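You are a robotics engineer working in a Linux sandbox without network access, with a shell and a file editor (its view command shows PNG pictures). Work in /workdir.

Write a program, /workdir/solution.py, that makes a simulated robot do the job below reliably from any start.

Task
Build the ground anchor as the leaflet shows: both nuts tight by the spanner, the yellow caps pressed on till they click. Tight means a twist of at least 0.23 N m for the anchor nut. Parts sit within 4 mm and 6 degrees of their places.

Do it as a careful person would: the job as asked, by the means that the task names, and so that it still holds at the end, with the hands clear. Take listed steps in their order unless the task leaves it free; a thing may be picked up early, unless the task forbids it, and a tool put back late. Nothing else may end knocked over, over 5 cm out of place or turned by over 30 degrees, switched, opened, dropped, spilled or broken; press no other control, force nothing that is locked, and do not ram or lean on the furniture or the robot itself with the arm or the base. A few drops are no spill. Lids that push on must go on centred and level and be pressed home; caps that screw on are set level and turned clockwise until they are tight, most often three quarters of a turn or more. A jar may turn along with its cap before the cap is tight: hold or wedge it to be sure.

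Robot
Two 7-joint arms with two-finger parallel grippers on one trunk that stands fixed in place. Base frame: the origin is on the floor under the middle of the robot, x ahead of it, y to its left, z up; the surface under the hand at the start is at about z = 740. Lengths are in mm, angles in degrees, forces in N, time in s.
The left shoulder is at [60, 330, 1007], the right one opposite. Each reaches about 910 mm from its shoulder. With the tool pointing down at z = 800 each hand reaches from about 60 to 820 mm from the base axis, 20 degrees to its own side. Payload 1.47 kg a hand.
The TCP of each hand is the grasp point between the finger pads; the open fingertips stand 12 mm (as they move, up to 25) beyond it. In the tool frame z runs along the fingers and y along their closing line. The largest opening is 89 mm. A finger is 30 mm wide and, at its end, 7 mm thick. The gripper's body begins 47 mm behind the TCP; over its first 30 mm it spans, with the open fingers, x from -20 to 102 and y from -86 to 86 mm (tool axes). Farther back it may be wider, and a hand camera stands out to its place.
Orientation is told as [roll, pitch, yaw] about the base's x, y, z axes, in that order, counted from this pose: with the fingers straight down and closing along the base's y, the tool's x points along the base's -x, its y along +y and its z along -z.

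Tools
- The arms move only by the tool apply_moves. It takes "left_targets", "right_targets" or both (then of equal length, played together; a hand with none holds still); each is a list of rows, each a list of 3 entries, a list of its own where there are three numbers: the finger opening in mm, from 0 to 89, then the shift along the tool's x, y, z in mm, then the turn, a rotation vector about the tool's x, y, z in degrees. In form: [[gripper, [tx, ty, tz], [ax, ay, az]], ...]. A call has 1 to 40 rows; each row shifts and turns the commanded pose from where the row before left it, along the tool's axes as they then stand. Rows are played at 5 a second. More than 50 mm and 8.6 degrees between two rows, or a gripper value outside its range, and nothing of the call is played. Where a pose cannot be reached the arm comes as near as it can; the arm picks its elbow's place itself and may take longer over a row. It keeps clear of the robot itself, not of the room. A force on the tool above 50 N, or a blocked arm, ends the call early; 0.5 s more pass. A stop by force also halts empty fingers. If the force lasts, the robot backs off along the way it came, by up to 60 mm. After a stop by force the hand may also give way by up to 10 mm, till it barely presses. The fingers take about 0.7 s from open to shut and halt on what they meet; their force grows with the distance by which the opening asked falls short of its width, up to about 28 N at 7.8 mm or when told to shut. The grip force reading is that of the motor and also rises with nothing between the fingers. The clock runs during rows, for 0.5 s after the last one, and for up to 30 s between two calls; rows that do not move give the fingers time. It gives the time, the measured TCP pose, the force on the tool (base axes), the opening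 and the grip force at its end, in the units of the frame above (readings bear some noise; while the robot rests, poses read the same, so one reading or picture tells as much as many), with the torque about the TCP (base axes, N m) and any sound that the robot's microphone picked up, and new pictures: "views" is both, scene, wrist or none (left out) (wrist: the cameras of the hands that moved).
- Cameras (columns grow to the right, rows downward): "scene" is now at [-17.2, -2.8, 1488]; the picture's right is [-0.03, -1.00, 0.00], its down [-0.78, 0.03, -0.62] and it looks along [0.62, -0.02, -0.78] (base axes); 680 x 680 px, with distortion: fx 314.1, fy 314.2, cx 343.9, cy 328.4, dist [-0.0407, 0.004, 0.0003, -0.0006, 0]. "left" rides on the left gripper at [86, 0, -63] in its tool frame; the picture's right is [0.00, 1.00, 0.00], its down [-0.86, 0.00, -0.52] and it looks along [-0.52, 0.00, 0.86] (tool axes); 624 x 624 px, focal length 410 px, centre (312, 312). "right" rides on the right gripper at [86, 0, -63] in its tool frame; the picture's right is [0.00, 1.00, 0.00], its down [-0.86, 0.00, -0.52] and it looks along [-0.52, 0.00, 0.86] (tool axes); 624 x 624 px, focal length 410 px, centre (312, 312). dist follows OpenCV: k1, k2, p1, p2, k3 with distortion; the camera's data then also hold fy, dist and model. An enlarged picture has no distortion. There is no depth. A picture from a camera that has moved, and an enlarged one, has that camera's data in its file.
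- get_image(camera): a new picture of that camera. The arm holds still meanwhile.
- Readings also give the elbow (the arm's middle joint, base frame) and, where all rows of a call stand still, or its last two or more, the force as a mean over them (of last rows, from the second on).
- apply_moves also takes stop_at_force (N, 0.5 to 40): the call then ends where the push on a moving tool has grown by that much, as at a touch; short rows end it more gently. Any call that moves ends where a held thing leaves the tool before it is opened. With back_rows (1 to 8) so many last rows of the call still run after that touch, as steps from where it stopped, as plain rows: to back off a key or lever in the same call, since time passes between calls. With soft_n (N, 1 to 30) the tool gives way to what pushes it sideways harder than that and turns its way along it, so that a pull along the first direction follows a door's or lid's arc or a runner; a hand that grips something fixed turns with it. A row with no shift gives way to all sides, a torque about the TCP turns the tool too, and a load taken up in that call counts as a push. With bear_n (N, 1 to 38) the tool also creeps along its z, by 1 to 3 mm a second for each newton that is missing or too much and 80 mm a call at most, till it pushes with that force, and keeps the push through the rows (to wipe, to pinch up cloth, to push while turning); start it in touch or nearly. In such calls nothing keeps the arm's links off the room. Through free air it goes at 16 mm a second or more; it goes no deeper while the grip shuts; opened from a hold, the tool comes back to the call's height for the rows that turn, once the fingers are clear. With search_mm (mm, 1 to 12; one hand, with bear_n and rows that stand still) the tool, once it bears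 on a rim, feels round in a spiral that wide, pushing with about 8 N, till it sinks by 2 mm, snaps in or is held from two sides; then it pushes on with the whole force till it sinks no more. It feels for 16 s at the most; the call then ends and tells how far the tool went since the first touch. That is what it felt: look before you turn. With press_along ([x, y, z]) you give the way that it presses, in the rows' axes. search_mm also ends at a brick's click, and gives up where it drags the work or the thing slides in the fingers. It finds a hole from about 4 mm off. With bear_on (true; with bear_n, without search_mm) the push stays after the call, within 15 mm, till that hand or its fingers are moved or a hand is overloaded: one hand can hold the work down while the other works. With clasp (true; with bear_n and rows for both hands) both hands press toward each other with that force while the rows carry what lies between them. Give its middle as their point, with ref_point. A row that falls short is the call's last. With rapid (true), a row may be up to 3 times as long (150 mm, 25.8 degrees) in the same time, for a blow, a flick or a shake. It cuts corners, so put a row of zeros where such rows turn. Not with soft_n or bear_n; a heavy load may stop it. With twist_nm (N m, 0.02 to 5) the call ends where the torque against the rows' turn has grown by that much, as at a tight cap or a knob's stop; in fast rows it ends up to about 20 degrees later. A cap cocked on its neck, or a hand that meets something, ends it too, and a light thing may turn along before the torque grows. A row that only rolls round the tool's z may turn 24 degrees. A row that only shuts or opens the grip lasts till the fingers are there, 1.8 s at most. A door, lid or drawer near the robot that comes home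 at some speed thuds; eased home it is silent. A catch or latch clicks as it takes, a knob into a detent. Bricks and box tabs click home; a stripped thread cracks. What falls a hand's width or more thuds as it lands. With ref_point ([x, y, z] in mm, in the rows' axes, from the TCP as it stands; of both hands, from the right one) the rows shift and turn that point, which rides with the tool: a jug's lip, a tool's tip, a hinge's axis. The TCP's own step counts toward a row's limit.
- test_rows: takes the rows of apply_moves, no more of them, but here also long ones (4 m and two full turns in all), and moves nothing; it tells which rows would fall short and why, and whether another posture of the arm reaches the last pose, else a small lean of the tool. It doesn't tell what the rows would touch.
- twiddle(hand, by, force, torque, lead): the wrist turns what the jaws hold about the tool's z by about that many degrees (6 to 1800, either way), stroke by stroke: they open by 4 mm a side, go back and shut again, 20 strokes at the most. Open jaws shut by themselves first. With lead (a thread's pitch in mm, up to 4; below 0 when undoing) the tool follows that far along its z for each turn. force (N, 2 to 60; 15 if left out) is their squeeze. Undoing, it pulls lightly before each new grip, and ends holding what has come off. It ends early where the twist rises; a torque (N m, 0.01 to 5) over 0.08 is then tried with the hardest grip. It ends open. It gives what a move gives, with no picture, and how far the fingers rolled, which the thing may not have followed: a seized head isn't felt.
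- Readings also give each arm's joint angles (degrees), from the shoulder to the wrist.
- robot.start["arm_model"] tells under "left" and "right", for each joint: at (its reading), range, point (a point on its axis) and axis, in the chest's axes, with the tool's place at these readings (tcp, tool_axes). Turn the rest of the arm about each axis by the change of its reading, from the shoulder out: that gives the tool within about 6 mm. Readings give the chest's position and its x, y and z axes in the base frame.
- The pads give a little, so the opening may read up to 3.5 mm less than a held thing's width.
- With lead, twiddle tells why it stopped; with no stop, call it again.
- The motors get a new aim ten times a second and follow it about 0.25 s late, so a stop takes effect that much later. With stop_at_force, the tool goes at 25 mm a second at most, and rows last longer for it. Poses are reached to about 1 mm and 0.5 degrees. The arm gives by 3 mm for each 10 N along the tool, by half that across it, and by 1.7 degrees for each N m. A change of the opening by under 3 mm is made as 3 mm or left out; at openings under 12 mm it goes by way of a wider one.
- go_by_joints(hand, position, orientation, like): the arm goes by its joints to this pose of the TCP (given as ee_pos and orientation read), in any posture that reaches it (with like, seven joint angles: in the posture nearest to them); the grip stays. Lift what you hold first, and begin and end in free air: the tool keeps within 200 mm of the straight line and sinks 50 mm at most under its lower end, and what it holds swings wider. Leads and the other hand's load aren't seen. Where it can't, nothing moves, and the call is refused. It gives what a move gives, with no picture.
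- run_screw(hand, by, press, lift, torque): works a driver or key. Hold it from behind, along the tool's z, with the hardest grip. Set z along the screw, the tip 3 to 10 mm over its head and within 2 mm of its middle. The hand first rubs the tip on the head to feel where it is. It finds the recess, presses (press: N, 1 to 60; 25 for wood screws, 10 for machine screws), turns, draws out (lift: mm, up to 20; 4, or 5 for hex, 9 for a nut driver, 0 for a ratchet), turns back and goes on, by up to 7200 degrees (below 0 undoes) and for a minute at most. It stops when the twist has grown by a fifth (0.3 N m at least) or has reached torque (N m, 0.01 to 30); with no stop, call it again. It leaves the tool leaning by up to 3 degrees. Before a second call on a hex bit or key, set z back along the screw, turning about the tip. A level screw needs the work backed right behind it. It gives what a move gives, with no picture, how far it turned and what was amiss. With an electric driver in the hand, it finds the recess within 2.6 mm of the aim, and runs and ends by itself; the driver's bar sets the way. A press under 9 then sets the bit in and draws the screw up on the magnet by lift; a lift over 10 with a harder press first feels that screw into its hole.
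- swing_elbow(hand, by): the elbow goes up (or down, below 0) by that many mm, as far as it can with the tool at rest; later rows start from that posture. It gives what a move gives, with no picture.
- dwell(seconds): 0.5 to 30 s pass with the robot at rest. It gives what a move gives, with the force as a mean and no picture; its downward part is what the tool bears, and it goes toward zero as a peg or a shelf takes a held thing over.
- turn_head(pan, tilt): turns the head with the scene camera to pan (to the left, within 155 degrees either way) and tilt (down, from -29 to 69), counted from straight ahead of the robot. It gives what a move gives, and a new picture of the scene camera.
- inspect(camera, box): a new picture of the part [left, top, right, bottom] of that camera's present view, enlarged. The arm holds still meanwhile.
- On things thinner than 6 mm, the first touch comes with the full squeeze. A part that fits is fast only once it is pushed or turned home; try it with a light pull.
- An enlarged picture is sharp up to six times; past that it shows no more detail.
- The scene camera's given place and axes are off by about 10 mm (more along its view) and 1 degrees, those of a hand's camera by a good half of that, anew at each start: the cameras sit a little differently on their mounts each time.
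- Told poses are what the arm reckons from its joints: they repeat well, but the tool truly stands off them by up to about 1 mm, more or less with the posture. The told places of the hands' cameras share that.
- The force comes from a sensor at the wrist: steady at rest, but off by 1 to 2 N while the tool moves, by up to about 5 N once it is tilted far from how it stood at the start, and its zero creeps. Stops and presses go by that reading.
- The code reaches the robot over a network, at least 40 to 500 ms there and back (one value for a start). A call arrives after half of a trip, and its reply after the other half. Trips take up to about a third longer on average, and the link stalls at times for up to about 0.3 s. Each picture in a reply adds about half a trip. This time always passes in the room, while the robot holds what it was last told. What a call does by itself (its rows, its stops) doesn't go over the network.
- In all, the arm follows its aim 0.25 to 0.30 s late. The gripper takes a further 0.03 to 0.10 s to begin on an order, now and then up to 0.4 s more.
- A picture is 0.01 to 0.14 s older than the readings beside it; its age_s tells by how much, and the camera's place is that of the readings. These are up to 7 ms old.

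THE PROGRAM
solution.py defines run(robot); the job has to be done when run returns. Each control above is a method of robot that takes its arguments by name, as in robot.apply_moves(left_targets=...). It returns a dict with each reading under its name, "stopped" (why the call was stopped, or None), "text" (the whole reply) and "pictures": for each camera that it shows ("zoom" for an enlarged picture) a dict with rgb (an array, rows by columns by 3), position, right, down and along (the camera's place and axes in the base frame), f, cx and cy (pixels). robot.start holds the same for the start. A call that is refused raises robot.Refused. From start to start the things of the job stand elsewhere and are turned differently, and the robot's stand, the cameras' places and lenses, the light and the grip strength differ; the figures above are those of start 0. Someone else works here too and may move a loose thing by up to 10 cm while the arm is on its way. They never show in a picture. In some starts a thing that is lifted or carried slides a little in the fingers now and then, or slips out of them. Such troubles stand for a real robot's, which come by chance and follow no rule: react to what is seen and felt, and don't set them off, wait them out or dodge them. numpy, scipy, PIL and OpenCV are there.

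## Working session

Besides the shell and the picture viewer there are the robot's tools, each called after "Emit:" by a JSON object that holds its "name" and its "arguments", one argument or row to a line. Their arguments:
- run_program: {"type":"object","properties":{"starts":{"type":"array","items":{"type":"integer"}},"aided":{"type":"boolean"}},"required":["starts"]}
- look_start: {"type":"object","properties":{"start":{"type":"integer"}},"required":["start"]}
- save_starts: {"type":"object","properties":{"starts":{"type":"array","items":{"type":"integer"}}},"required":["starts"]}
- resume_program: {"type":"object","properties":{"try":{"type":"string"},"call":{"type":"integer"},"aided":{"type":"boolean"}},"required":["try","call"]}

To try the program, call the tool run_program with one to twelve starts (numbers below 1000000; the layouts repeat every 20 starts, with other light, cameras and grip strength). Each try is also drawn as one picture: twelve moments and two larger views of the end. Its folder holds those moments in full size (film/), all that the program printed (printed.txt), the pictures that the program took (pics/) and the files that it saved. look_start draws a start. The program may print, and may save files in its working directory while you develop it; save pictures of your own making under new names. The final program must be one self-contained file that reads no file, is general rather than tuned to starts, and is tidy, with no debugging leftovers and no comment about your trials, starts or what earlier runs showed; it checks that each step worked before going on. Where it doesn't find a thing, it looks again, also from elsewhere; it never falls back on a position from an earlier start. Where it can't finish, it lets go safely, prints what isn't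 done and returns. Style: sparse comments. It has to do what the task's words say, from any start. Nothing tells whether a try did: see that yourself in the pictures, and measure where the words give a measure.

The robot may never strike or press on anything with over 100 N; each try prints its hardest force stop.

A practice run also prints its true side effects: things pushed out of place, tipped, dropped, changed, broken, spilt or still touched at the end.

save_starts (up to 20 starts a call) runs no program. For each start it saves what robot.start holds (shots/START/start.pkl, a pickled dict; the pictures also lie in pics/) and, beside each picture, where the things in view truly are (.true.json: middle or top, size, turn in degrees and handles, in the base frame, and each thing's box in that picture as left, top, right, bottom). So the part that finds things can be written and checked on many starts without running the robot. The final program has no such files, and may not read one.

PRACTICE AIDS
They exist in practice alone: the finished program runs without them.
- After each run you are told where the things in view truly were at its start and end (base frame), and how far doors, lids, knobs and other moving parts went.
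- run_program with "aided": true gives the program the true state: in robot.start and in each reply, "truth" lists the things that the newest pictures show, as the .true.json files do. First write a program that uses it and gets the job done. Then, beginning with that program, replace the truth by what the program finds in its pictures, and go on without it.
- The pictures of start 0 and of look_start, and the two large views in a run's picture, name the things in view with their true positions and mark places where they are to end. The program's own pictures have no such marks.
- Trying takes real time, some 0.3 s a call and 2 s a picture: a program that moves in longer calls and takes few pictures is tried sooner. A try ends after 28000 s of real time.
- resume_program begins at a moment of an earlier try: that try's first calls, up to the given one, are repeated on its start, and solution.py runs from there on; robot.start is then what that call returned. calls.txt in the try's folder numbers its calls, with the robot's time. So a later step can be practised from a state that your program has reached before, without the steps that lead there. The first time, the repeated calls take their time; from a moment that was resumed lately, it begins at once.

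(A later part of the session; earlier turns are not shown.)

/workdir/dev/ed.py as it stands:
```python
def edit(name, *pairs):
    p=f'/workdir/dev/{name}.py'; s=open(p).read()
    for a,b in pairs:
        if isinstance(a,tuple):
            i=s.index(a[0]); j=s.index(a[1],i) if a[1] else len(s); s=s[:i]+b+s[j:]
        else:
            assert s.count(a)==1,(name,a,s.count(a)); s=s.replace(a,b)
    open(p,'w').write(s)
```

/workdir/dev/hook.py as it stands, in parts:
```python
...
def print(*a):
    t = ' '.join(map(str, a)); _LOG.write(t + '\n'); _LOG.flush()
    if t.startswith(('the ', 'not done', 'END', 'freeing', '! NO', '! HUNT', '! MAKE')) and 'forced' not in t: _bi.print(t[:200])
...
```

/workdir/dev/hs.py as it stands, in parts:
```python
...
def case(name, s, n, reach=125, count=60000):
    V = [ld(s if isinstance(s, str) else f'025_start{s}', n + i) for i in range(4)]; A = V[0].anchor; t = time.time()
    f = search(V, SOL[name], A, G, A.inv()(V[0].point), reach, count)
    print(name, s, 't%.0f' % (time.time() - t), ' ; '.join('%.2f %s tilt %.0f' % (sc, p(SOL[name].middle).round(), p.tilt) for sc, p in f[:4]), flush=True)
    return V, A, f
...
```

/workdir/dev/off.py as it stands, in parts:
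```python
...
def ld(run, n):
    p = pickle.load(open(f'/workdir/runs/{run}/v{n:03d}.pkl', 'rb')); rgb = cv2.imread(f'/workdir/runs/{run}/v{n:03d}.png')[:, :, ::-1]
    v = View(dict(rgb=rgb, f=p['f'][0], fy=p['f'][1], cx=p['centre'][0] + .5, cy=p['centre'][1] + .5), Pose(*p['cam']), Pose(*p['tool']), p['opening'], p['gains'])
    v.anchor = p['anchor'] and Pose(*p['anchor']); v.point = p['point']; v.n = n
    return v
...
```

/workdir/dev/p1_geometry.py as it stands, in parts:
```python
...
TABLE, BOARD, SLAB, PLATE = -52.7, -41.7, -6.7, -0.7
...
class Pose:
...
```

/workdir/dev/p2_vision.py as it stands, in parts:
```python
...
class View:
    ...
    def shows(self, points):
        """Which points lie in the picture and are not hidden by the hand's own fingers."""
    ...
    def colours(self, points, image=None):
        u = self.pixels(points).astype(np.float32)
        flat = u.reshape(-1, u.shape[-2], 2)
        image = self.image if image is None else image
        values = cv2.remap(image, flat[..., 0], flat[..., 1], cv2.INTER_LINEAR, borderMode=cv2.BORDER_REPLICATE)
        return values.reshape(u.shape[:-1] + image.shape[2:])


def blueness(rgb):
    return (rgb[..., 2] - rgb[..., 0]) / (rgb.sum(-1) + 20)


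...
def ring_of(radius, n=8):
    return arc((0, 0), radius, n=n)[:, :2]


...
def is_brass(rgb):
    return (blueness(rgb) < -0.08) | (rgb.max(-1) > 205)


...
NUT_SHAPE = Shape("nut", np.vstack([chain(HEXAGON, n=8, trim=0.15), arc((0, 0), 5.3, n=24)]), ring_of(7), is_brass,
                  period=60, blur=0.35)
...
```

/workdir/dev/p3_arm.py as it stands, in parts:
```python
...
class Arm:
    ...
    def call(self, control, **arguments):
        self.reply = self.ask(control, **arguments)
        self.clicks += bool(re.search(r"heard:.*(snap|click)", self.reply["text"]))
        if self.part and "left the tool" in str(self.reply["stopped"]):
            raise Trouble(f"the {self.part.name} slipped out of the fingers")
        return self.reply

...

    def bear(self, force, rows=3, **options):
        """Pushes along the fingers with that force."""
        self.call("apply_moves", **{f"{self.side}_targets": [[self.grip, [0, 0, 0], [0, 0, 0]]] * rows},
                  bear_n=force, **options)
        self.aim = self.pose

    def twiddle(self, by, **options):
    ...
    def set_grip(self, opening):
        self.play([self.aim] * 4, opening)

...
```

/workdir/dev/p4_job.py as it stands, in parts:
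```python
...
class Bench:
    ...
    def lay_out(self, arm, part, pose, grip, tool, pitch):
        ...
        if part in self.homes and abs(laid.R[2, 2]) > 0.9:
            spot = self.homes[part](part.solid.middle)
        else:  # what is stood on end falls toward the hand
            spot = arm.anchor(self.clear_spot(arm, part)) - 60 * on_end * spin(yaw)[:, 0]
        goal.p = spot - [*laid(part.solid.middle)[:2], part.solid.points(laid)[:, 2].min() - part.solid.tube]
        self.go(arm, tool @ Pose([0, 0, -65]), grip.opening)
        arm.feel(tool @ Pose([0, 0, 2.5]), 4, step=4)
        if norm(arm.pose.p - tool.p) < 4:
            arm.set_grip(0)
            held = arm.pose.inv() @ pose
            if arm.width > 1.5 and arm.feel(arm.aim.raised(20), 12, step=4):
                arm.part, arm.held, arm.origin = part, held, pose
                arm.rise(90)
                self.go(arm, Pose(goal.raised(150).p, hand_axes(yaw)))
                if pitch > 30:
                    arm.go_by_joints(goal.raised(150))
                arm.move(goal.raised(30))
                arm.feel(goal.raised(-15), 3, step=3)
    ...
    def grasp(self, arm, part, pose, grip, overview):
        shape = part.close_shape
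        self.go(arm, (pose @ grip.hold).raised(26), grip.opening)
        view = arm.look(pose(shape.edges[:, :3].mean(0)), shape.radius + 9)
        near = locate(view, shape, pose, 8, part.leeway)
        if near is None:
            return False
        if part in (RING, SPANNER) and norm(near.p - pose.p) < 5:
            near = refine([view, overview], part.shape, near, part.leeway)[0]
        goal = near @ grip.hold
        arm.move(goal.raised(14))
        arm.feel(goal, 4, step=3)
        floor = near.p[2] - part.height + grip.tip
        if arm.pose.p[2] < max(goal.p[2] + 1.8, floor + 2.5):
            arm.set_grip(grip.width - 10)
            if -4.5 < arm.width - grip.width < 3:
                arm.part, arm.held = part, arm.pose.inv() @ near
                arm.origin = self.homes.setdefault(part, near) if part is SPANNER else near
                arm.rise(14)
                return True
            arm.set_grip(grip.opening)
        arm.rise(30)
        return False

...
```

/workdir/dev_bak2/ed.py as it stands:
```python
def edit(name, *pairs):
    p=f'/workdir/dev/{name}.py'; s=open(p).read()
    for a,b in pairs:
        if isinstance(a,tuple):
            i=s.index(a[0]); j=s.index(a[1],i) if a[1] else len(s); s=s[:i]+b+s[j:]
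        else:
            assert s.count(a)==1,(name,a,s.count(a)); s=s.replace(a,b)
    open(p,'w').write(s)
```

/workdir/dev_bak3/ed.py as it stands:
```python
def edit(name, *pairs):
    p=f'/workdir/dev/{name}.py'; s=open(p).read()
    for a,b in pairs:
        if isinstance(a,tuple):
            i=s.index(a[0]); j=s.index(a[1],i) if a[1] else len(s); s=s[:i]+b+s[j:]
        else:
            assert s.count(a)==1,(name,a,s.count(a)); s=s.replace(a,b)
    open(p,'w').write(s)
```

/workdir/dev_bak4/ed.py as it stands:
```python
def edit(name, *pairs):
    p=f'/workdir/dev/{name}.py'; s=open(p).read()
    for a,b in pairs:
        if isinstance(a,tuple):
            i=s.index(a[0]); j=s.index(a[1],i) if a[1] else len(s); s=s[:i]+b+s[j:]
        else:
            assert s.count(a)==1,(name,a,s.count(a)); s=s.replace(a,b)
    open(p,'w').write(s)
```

View /tmp/m.png

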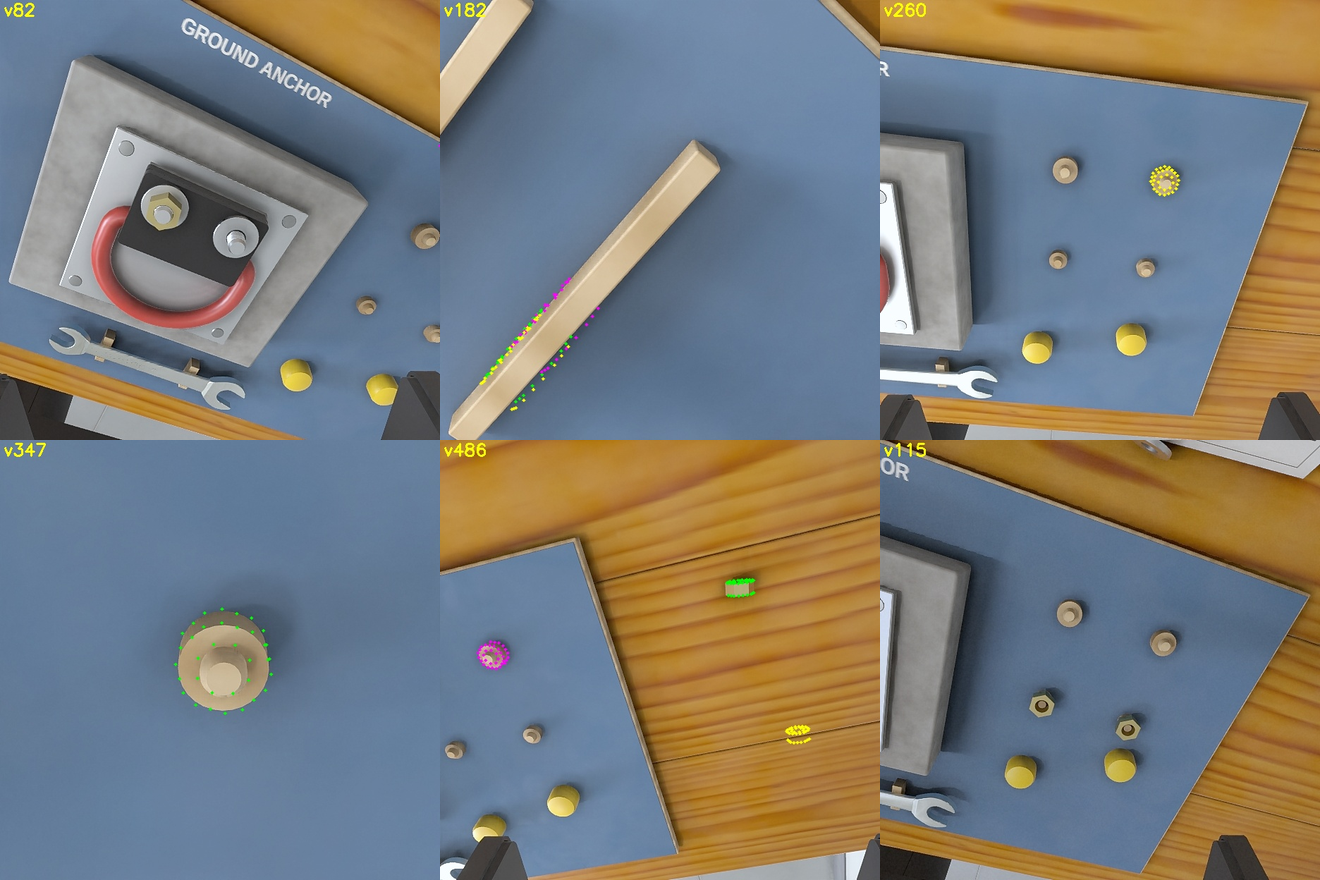

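```bash
cd /workdir; cat dev/off.py; cat dev/hs.py | head -40
```

```text
import pickle, numpy as np, cv2
for _f in ('p1_geometry','p2_vision','p3_arm','p4_job','p5_steps'): exec(open(f'/workdir/dev/{_f}.py').read())
np.set_printoptions(precision=2, suppress=True, linewidth=200)
def ld(run, n):
    p = pickle.load(open(f'/workdir/runs/{run}/v{n:03d}.pkl', 'rb')); rgb = cv2.imread(f'/workdir/runs/{run}/v{n:03d}.png')[:, :, ::-1]
    v = View(dict(rgb=rgb, f=p['f'][0], fy=p['f'][1], cx=p['centre'][0] + .5, cy=p['centre'][1] + .5), Pose(*p['cam']), Pose(*p['tool']), p['opening'], p['gains'])
    v.anchor = p['anchor'] and Pose(*p['anchor']); v.point = p['point']; v.n = n
    return v
def ps(p, ref=None):
    if p is None: return 'None'
    if ref is not None: p = ref.inv() @ p
    l, y = lean_and_yaw(p.R if p.R[2, 2] > 0 else p.R @ DOWN)
    return '[%.2f %.2f %.2f | %.1f %.1f y%.1f]' % (*p.p, l[0], l[1], y)
def intool(v, p): return ps(Pose(R=DOWN) @ v.tool.inv() @ p)
def ov(v, items, scale=1, gamma=.7):
    im = np.ascontiguousarray(np.clip(255 * (v.image / 255) ** gamma, 0, 255).astype(np.uint8))
    im = cv2.resize(im, None, fx=scale, fy=scale, interpolation=cv2.INTER_CUBIC)
    for (shape, pose), col in zip(items, [(0, 255, 0), (255, 0, 255), (255, 255, 0)]):
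        P = shape.outline(pose, v.camera.p)[0]
        for u in v.pixels(P[v.shows(P)]): cv2.circle(im, tuple(np.round(((u + .5) * scale - .5) * 8).astype(int).tolist()), 9, col, -1, cv2.LINE_AA, 3)
    return im
def out(ims, cols=3, name='/tmp/m.png'):
    H = max(i.shape[0] for i in ims); W = max(i.shape[1] for i in ims); rows = (len(ims) + cols - 1) // cols; cols = min(cols, len(ims))
    M = np.zeros((rows * H, cols * W, 3), np.uint8)
    for k, i in enumerate(ims):
        if i.ndim == 2: i = np.dstack([i] * 3)
        M[(k // cols) * H:(k // cols) * H + i.shape[0], (k % cols) * W:(k % cols) * W + i.shape[1]] = np.clip(i, 0, 255)
    cv2.imwrite(name, M[:, :, ::-1])
import sys, time
exec(open('/workdir/dev/off.py').read())
CASES = []
for s, n in ((21, 17), (22, 17), (24, 17), (29, 17), (32, 17), (20, 20), (25, 20), (26, 20), (39, 20), (35, 22)):
    CASES += [('spanner', s, n + 4), ('clamp', s, n)] + ([('ring', s, n)] if n == 17 else [])
for s in (28, 36): CASES += [(k, s, 44) for k in ('washer', 'nut', 'cap')]
SOL = dict(ring=RING_SOLID, clamp=CLAMP_SOLID, washer=WASHER_SOLID, nut=NUT_SOLID, cap=CAP_SOLID, spanner=SPANNER_SOLID)
G = Ground()
def sov(v, anchor, solid, pose, S=320, r=None):
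    P = anchor @ pose; c = P(solid.middle); u = v.pixels(c); h = (r or solid.radius + 12) * v.scale(c); k = S / (2 * h)
    M = np.array([[k, 0, -(u[0] - h) * k], [0, k, -(u[1] - h) * k]])
    im = cv2.warpAffine(np.clip(255 * (v.image / 255) ** .6, 0, 255).astype(np.uint8), M, (S, S), flags=cv2.INTER_CUBIC)
    e = P.inv()(v.camera.p) - solid.body - solid.middle
    vis = np.maximum(*((e * n).sum(1) for n in solid.normals)) >= 0
    for q in v.pixels(solid.points(P)[vis]): cv2.circle(im, tuple(np.round((M @ [*q, 1]) * 8).astype(int).tolist()), 14, (0, 255, 0), -1, cv2.LINE_AA, 3)
    return im
def case(name, s, n, reach=125, count=60000):
    V = [ld(s if isinstance(s, str) else f'025_start{s}', n + i) for i in range(4)]; A = V[0].anchor; t = time.time()
    f = search(V, SOL[name], A, G, A.inv()(V[0].point), reach, count)
    print(name, s, 't%.0f' % (time.time() - t), ' ; '.join('%.2f %s tilt %.0f' % (sc, p(SOL[name].middle).round(), p.tilt) for sc, p in f[:4]), flush=True)
    return V, A, f
if __name__ == '__main__':
    ims = []
    for name, s, n in CASES:
        if name in sys.argv[1:]:
            V, A, f = case(name, s, n)
            for sc, p in f[:3 if SOL[name].radius < 30 else 1]: ims += [sov(V[i], A, SOL[name], p) for i in (1, 3)]
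    out(ims, 6, '/tmp/m_%s.png' % sys.argv[1])
```

```bash
cd /workdir; cat > /tmp/c.py <<'E'
exec(open('/workdir/dev/off.py').read())
import glob,re
hue=lambda c:(c[...,1]-c[...,2])/(c[...,0]-c[...,2]+1e-3)
for d in sorted(glob.glob('runs/03[14]*')):
    run=d[5:]; t=open(d+'/log.txt').read()
    nuts=[]
    for m in list(re.finditer(r'v(\d+) nut \[(\S+) (\S+) (\S+) \|.*?sup (\S+)',t))[::4]:
        if float(m.group(5))>0.75:
            v=ld(run,int(m.group(1))); p=Pose([float(m.group(i)) for i in (2,3,4)]); P=p(NUT_SHAPE.patches)
            if v.shows(P).sum()>3: nuts.append(np.median(v.colours(P[v.shows(P)]),0))
    nuts=np.array(nuts); h=hue(nuts)
    pegs=[];tab=[]
    for m in list(re.finditer(r'v(\d+) cap \[',t)):
        v=ld(run,int(m.group(1)))
        for xy in ((69,-235),(69,-165)):
            P=v.anchor(np.c_[ring_of(6.5)+xy,np.full(8,-33.7)])
            if v.shows(P).all(): pegs.append(np.median(v.colours(P),0))
        P=v.anchor(np.c_[ring_of(10)+(150,-200),np.full(8,TABLE)])
        if v.shows(P).all(): tab.append(np.median(v.colours(P),0))
    f=lambda a:'' if not len(a) else '%s h%.2f-%.2f'%(np.median(a,0).round().astype(int),hue(np.array(a)).min(),hue(np.array(a)).max())
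    print(run[-7:],'nut',f(nuts),nuts[h.argmin()].round().astype(int),'peg',f(pegs),'table',f(tab))
E
python3 /tmp/c.py
```

```text
start40 nut [144 132  81] h0.75-0.89 [119 105  64] peg [143 117  83] h0.56-0.58 table 
start41 nut [149 136  83] h0.81-0.82 [151 138  84] peg [148 127  91] h0.60-0.63 table 
start43 nut [150 138  86] h0.27-0.83 [242 250 253] peg [157 132  94] h0.59-0.61 table 
start44 nut [145 132  79] h0.24-0.83 [228 251 259] peg [184 156 113] h0.60-0.62 table 
start46 nut [168 155  98] h0.55-0.85 [241 251 264] peg [177 150 108] h0.60-0.61 table 
start47 nut [149 135  81] h0.79-0.80 [141 127  75] peg [168 144 105] h0.61-0.62 table 
start49 nut [139 128  76] h0.76-0.85 [89 79 46] peg [146 123  89] h0.60-0.61 table 
start51 nut [148 134  83] h0.74-0.84 [137 117  61] peg [174 149 108] h0.61-0.62 table 
start53 nut [139 125  78] h0.67-0.79 [226 250 299] peg [179 151 109] h0.59-0.60 table 
start54 nut [151 138  84] h0.49-0.83 [234 250 266] peg [156 132  94] h0.60-0.62 table 
start57 nut [155 141  85] h0.73-0.88 [134 115  63] peg [177 151 107] h0.60-0.60 table 
start58 nut [157 143  88] h0.73-1.26 [118 100  53] peg [180 151 107] h0.59-0.60 table 
start42 nut [168 155  98] h0.81-0.86 [168 155  98] peg [177 149 109] h0.58-0.60 table 
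start60 nut [142 129  80] h0.74-0.82 [99 85 45] peg [149 126  92] h0.58-0.60 table 
start62 nut [139 128  80] h0.80-0.85 [132 120  73] peg [153 129  94] h0.58-0.59 table 
start64 nut [170 156  97] h0.74-0.84 [129 110  59] peg [164 137  98] h0.60-0.60 table 
start65 nut [153 137  83] h0.75-0.99 [117 103  61] peg [165 140  97] h0.56-0.62 table 
start68 nut [142 131  80] h0.81-0.83 [141 128  76] peg [143 121  88] h0.59-0.62 table 
start70 nut [144 132  81] h0.77-0.83 [106  92  48] peg [148 124  88] h0.59-0.62 table 
start72 nut [167 153  96] h0.79-0.81 [178 162 102] peg [190 161 117] h0.59-0.60 table 
start74 nut [128 112  68] h0.72-2.67 [117  99  53] peg [167 139  97] h0.57-0.61 table 
start75 nut [147 135  82] h0.75-0.83 [113  97  51] peg [147 121  85] h0.57-0.59 table 
start76 nut [164 151  94] h-0.21-0.81 [237 250 248] peg [160 135  96] h0.61-0.61 table Traceback (most recent call last):
  File "/tmp/c.py", line 11, in <module>
    nuts=np.array(nuts); h=hue(nuts)
                           ~~~^^^^^^
  File "/tmp/c.py", line 3, in <lambda>
    hue=lambda c:(c[...,1]-c[...,2])/(c[...,0]-c[...,2]+1e-3)
                  ~^^^^^^^
IndexError: index 1 is out of bounds for axis 0 with size 0
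```

```bash
cd /workdir/runs; ls | cut -c1-3 | uniq -c | tr '\n' ' '; echo; for d in 0[12]* 031* 034*; do [ -f $d/log.txt ] && grep -H -E "left the tool" $d/log.txt | grep -v "w0.0/2.*row 3\|row 4 .right" | sed -E 's/(.*)\/log.txt: +#([0-9]+) t\S+ (.) apply p(\[[^]]*\]).*stopped in (row [0-9]+).*/\1 \2 \3 \4 \5/' | cut -c1-90; done | head -50
```

```text
      1 002       1 003       1 004       1 005       1 006       1 007       1 008       1 009       1 010       1 011       1 012       1 013       1 014       2 015       1 016       1 017      12 018       1 019       1 020       1 021       1 022      12 023       8 024      12 025      12 026       1 027       1 028       1 029       1 030      12 031       1 032       4 033      12 034 
018_start20 218 l [413.2 57.9 1038.6] row 18
018_start27 196 l [281.8 -13.6 798.9] row 1
018_start31 48 l [478.0 205.0 881.1] row 10
018_start31 305 r [509.6 -96.0 861.4] row 10
023_start20 238 l [324.5 48.0 881.1] row 7
024_start21 51 l [463.1 99.9 880.5] row 19
026_start20 290 l [366.9 162.0 881.3] row 14
026_start20 353 l [372.7 25.5 845.1] row 1
026_start21 228 l [404.8 201.9 880.6] row 6
026_start32 182 l [403.4 1.6 881.4] row 7
026_start32 269 l [449.0 151.7 881.5] row 8
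031_start40 898 r [372.5 -88.3 880.9] row 7
031_start43 49 l [330.5 143.9 881.4] row 4
031_start43 463 r [301.5 -206.7 913.7] row 23
031_start46 93 l [358.6 202.0 795.5] row 2
031_start46 305 l [291.1 -8.5 881.1] row 5
031_start57 50 l [421.3 -4.0 880.3] row 21
031_start57 172 l [347.3 121.8 834.2] row 5
031_start57 471 l [285.5 -12.1 881.2] row 4
031_start58 491 r [399.8 -102.9 881.1] row 9
034_start74 312 r [297.8 -121.2 788.1] row 7
034_start74 367 l [285.2 38.3 881.0] row 4
034_start76 305 r [466.2 -208.9 923.5] row 16
034_start76 450 l [420.9 184.4 865.5] row 4
```

```bash
cd /workdir; cat > /tmp/e.py <<'E'
exec(open('/workdir/dev/ed.py').read())
edit('p2_vision', ('''    return (blueness(rgb) < -0.08) | (rgb.max(-1) > 205)
''', '''    """Counts the redder tan of the wooden rests and the table for less."""
    warm = blueness(rgb) < -0.08
    tan = warm & (rgb[..., 1] - rgb[..., 2] < 0.68 * (rgb[..., 0] - rgb[..., 2]))
    return np.where(tan, 0.6, warm | (rgb.max(-1) > 205))
'''))
edit('p3_arm', ('''    def bear(self, force, rows=3, **options):
        """Pushes along the fingers with that force."""
        self.call("apply_moves", **{f"{self.side}_targets": [[self.grip, [0, 0, 0], [0, 0, 0]]] * rows},
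                  bear_n=force, **options)
        self.aim = self.pose
''', '''    def stand(self, openings, **options):
        self.grip = float(openings[-1])
        rows = [[float(opening), [0, 0, 0], [0, 0, 0]] for opening in openings]
        self.call("apply_moves", **{f"{self.side}_targets": rows}, **options)

    def bear(self, force, **options):
        """Pushes along the fingers with that force."""
        self.stand([self.grip] * 3, bear_n=force, **options)
        self.aim = self.pose

    def squeeze(self, opening):
        """Shuts the fingers in small steps, so that they do not strike what is between them."""
        self.stand([*np.linspace(self.grip, opening, int((self.grip - opening) / 3.5) + 1), opening, opening])
'''))
edit('p4_job', ('            arm.set_grip(0)\n', '            arm.squeeze(0)\n'), ('arm.set_grip(grip.width - 10)', 'arm.squeeze(grip.width - 10)'))
E
python3 /tmp/e.py; grep -n "HUNT" runs/03[14]*/log.txt | grep -c .; for d in runs/03[14]*; do awk -v d=${d#runs/} '/^STEP [45]\.[1-9]/{f=1} /^STEP/&&!/^STEP [45]\.[1-9]/{f=0} f&&/HUNT/&&!s[FILENAME]++{print d, $0}' $d/log.txt; done | cut -c1-150
```

```text
592
031_start40   HUNT v123 [19, -6, -27] 125 0.92 [56, -139, -38] t177 ; 0.63 [132, -136, -40] t44 ; 0.60 [133, -129, -40] t42
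031_start41   HUNT v72 [12, -79, -27] 125 0.84 [9, -82, -2] t2 ; 0.68 [69, -165, -38] t175
031_start43   HUNT v164 [12, -63, -27] 125 0.78 [8, -109, -37] t176 ; 0.77 [-1, -164, -32] t5 ; 0.63 [69, -164, -37] t6
031_start44   HUNT v75 [9, -93, -27] 125 0.88 [23, -139, -38] t177 ; 0.69 [69, -165, -38] t176 ; 0.62 [128, -195, -35] t72
031_start46   HUNT v92 [13, -80, -27] 125 0.85 [0, -138, -39] t3 ; 0.67 [70, -166, -39] t0 ; 0.62 [130, -191, -35] t71
031_start47   HUNT v83 [19, -22, -27] 125 0.79 [15, -84, 2] t89 ; 0.61 [133, -151, -42] t47 ; 0.61 [128, 77, -32] t105
031_start49   HUNT v74 [10, -91, -27] 125 0.84 [-1, -165, -31] t177 ; 0.77 [20, -151, -33] t90 ; 0.66 [69, -165, -38] t174
031_start51   HUNT v74 [15, -36, -27] 125 0.90 [10, -92, -2] t179 ; 0.83 [-1, -165, -32] t177 ; 0.68 [69, -165, -38] t179
031_start53   HUNT v68 [20, 22, -27] 125 0.81 [12, -11, 23] t2 ; 0.60 [132, -106, -41] t133 ; 0.58 [-8, 42, 18] t95
031_start54   HUNT v87 [20, -22, -27] 125 0.82 [26, -72, -2] t177 ; 0.64 [152, -153, -43] t111 ; 0.62 [151, -143, -44] t110
031_start57   HUNT v132 [19, -22, -27] 125 0.88 [10, -79, -3] t179 ; 0.61 [130, 78, -34] t74 ; 0.61 [135, -144, -45] t48
031_start58   HUNT v75 [13, -63, -27] 125 0.86 [6, -116, -38] t180 ; 0.83 [-1, -166, -32] t4 ; 0.68 [69, -165, -38] t178
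034_start42   HUNT v100 [16, -51, -27] 125 0.74 [6, -104, -38] t177 ; 0.66 [69, -165, -38] t176 ; 0.62 [127, -164, -31] t108
034_start60   HUNT v92 [21, -22, -27] 125 0.88 [81, -128, -38] t178 ; 0.62 [136, -141, -44] t48 ; 0.61 [136, -149, -45] t132
034_start62   HUNT v71 [12, -64, -27] 125 0.84 [-1, -165, -32] t2 ; 0.81 [9, -106, -38] t3 ; 0.68 [69, -165, -38] t2
034_start64   HUNT v99 [18, -39, -27] 125 0.88 [29, -83, -2] t177 ; 0.69 [69, -165, -38] t177
034_start65   HUNT v83 [18, -5, -27] 125 0.85 [10, -136, -38] t180 ; 0.63 [129, 81, -35] t73 ; 0.62 [127, 125, -32] t74
034_start68   HUNT v91 [17, -48, -27] 125 0.87 [14, -82, -2] t1 ; 0.67 [69, -165, -38] t176 ; 0.65 [129, 77, -34] t108
034_start70   HUNT v104 [12, -101, -27] 125 0.82 [12, -145, -39] t179 ; 0.64 [69, -165, -38] t176 ; 0.62 [131, -205, -37] t108
034_start72   HUNT v96 [12, -102, -27] 125 0.91 [8, -144, -38] t178 ; 0.68 [69, -165, -38] t1 ; 0.68 [70, -236, -39] t176
034_start74   HUNT v99 [10, -92, -27] 125 0.80 [-35, -107, -38] t176 ; 0.66 [-35, -106, -31] t163 ; 0.65 [69, -166, -38] t177
034_start75   HUNT v81 [20, -22, -27] 125 0.66 [128, -147, -35] t71 ; 0.64 [129, -137, -35] t72 ; 0.63 [128, -154, -34] t71
034_start76   HUNT v100 [19, -22, -27] 125 0.87 [32, -87, -2] t179 ; 0.63 [128, 106, -34] t105 ; 0.61 [128, -136, -32] t74
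```

```bash
cd /workdir; cat > /tmp/c.py <<'E'
import sys; sys.argv=['x']
exec(open('/workdir/dev/hs.py').read().replace("__name__ == '__main__'","False"))
for s,n,r in (('034_start75',169,125),('034_start75',181,28),('034_start75',186,125),('034_start75',380,28),('034_start75',485,125),('031_start47',83,125),('031_start49',74,125),('031_start43',164,125),('034_start42',100,125),('034_start74',99,125),('031_start53',68,125),('031_start54',87,125)):
    case('nut',s,n,r,90000 if r>60 else 45000)
E
python3 /tmp/c.py | cut -c1-200
```

```text
nut 034_start75 t5 0.77 [34. 22. 26.] tilt 2 ; 0.63 [ 29. 187. -35.] tilt 88 ; 0.60 [ 81. 187. -36.] tilt 92 ; 0.60 [ 48. 187. -35.] tilt 92
nut 034_start75 t4 0.56 [ 41. 189. -33.] tilt 102 ; 0.56 [ 51. 189. -36.] tilt 102 ; 0.55 [ 81. 189. -36.] tilt 78 ; 0.54 [ 74. 189. -35.] tilt 77
nut 034_start75 t5 0.63 [ 36. 231. -30.] tilt 90 ; 0.62 [ 24. 231. -35.] tilt 90 ; 0.62 [ 82. 231. -35.] tilt 90 ; 0.62 [ 54. 231. -36.] tilt 89
nut 034_start75 t4 0.64 [  69. -235.  -38.] tilt 2
nut 034_start75 t5 0.78 [  75. -419.  -44.] tilt 91 ; 0.62 [ -64. -240.  -35.] tilt 134 ; 0.61 [ -59. -244.  -28.] tilt 46
nut 031_start47 t5 0.79 [ 15. -84.   2.] tilt 89 ; 0.72 [34. 22. 26.] tilt 2
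nut 031_start49 t5 0.85 [  -1. -165.  -32.] tilt 3 ; 0.77 [  20. -151.  -33.] tilt 92
nut 031_start43 t5 0.78 [   7. -109.  -38.] tilt 176 ; 0.77 [  -1. -164.  -32.] tilt 2
nut 034_start42 t5 0.74 [   6. -104.  -38.] tilt 4 ; 0.71 [34. 21. 26.] tilt 179
nut 034_start74 t5 0.81 [ -35. -106.  -38.] tilt 6 ; 0.68 [34. 22. 27.] tilt 173 ; 0.65 [ -35. -106.  -31.] tilt 18
nut 031_start53 t5 0.82 [ 12. -10.  24.] tilt 1 ; 0.56 [ 12. -14.  18.] tilt 154
nut 031_start54 t5 0.82 [ 26. -72.  -2.] tilt 179 ; 0.70 [35. 23. 26.] tilt 177
```

```bash
cd /workdir; ls; ls dev; cat dev/build.sh dev/mk.sh; wc -l dev/p*.py
```

```text
dev
dev_bak1
dev_bak2
dev_bak3
dev_bak4
pics
runs
shots
solution.py
start0
base.py
build.sh
dropper.py
dv.py
ed.py
elb.py
h1.py
hook.py
hs.py
last.sh
mk.sh
mks.sh
mont.py
off.py
p1_geometry.py
p2_vision.py
p3_arm.py
p4_job.py
p5_steps.py
sup.py
t1.py
t2.py
tcap.py
#!/bin/bash
# build.sh [extra files...]  -> solution.py
cd /workdir; cat dev/p1_geometry.py dev/p2_vision.py dev/p3_arm.py dev/p4_job.py dev/p5_steps.py "$@" > solution.py; python3 -c "import ast;ast.parse(open('/workdir/solution.py').read())"
#!/bin/bash
# mk.sh [statefile|-] [test.py] -> solution.py with hook, STATE and test
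cd /workdir
if [ -n "$1" ] && [ "$1" != "-" ]; then echo "STATE = $(cat $1)" > /tmp/state.py; grep -o "'call': [0-9]*" $1; else echo "" > /tmp/state.py; fi
dev/build.sh dev/hook.py /tmp/state.py $2
  170 dev/p1_geometry.py
  471 dev/p2_vision.py
  183 dev/p3_arm.py
  473 dev/p4_job.py
  313 dev/p5_steps.py
 1610 total
```

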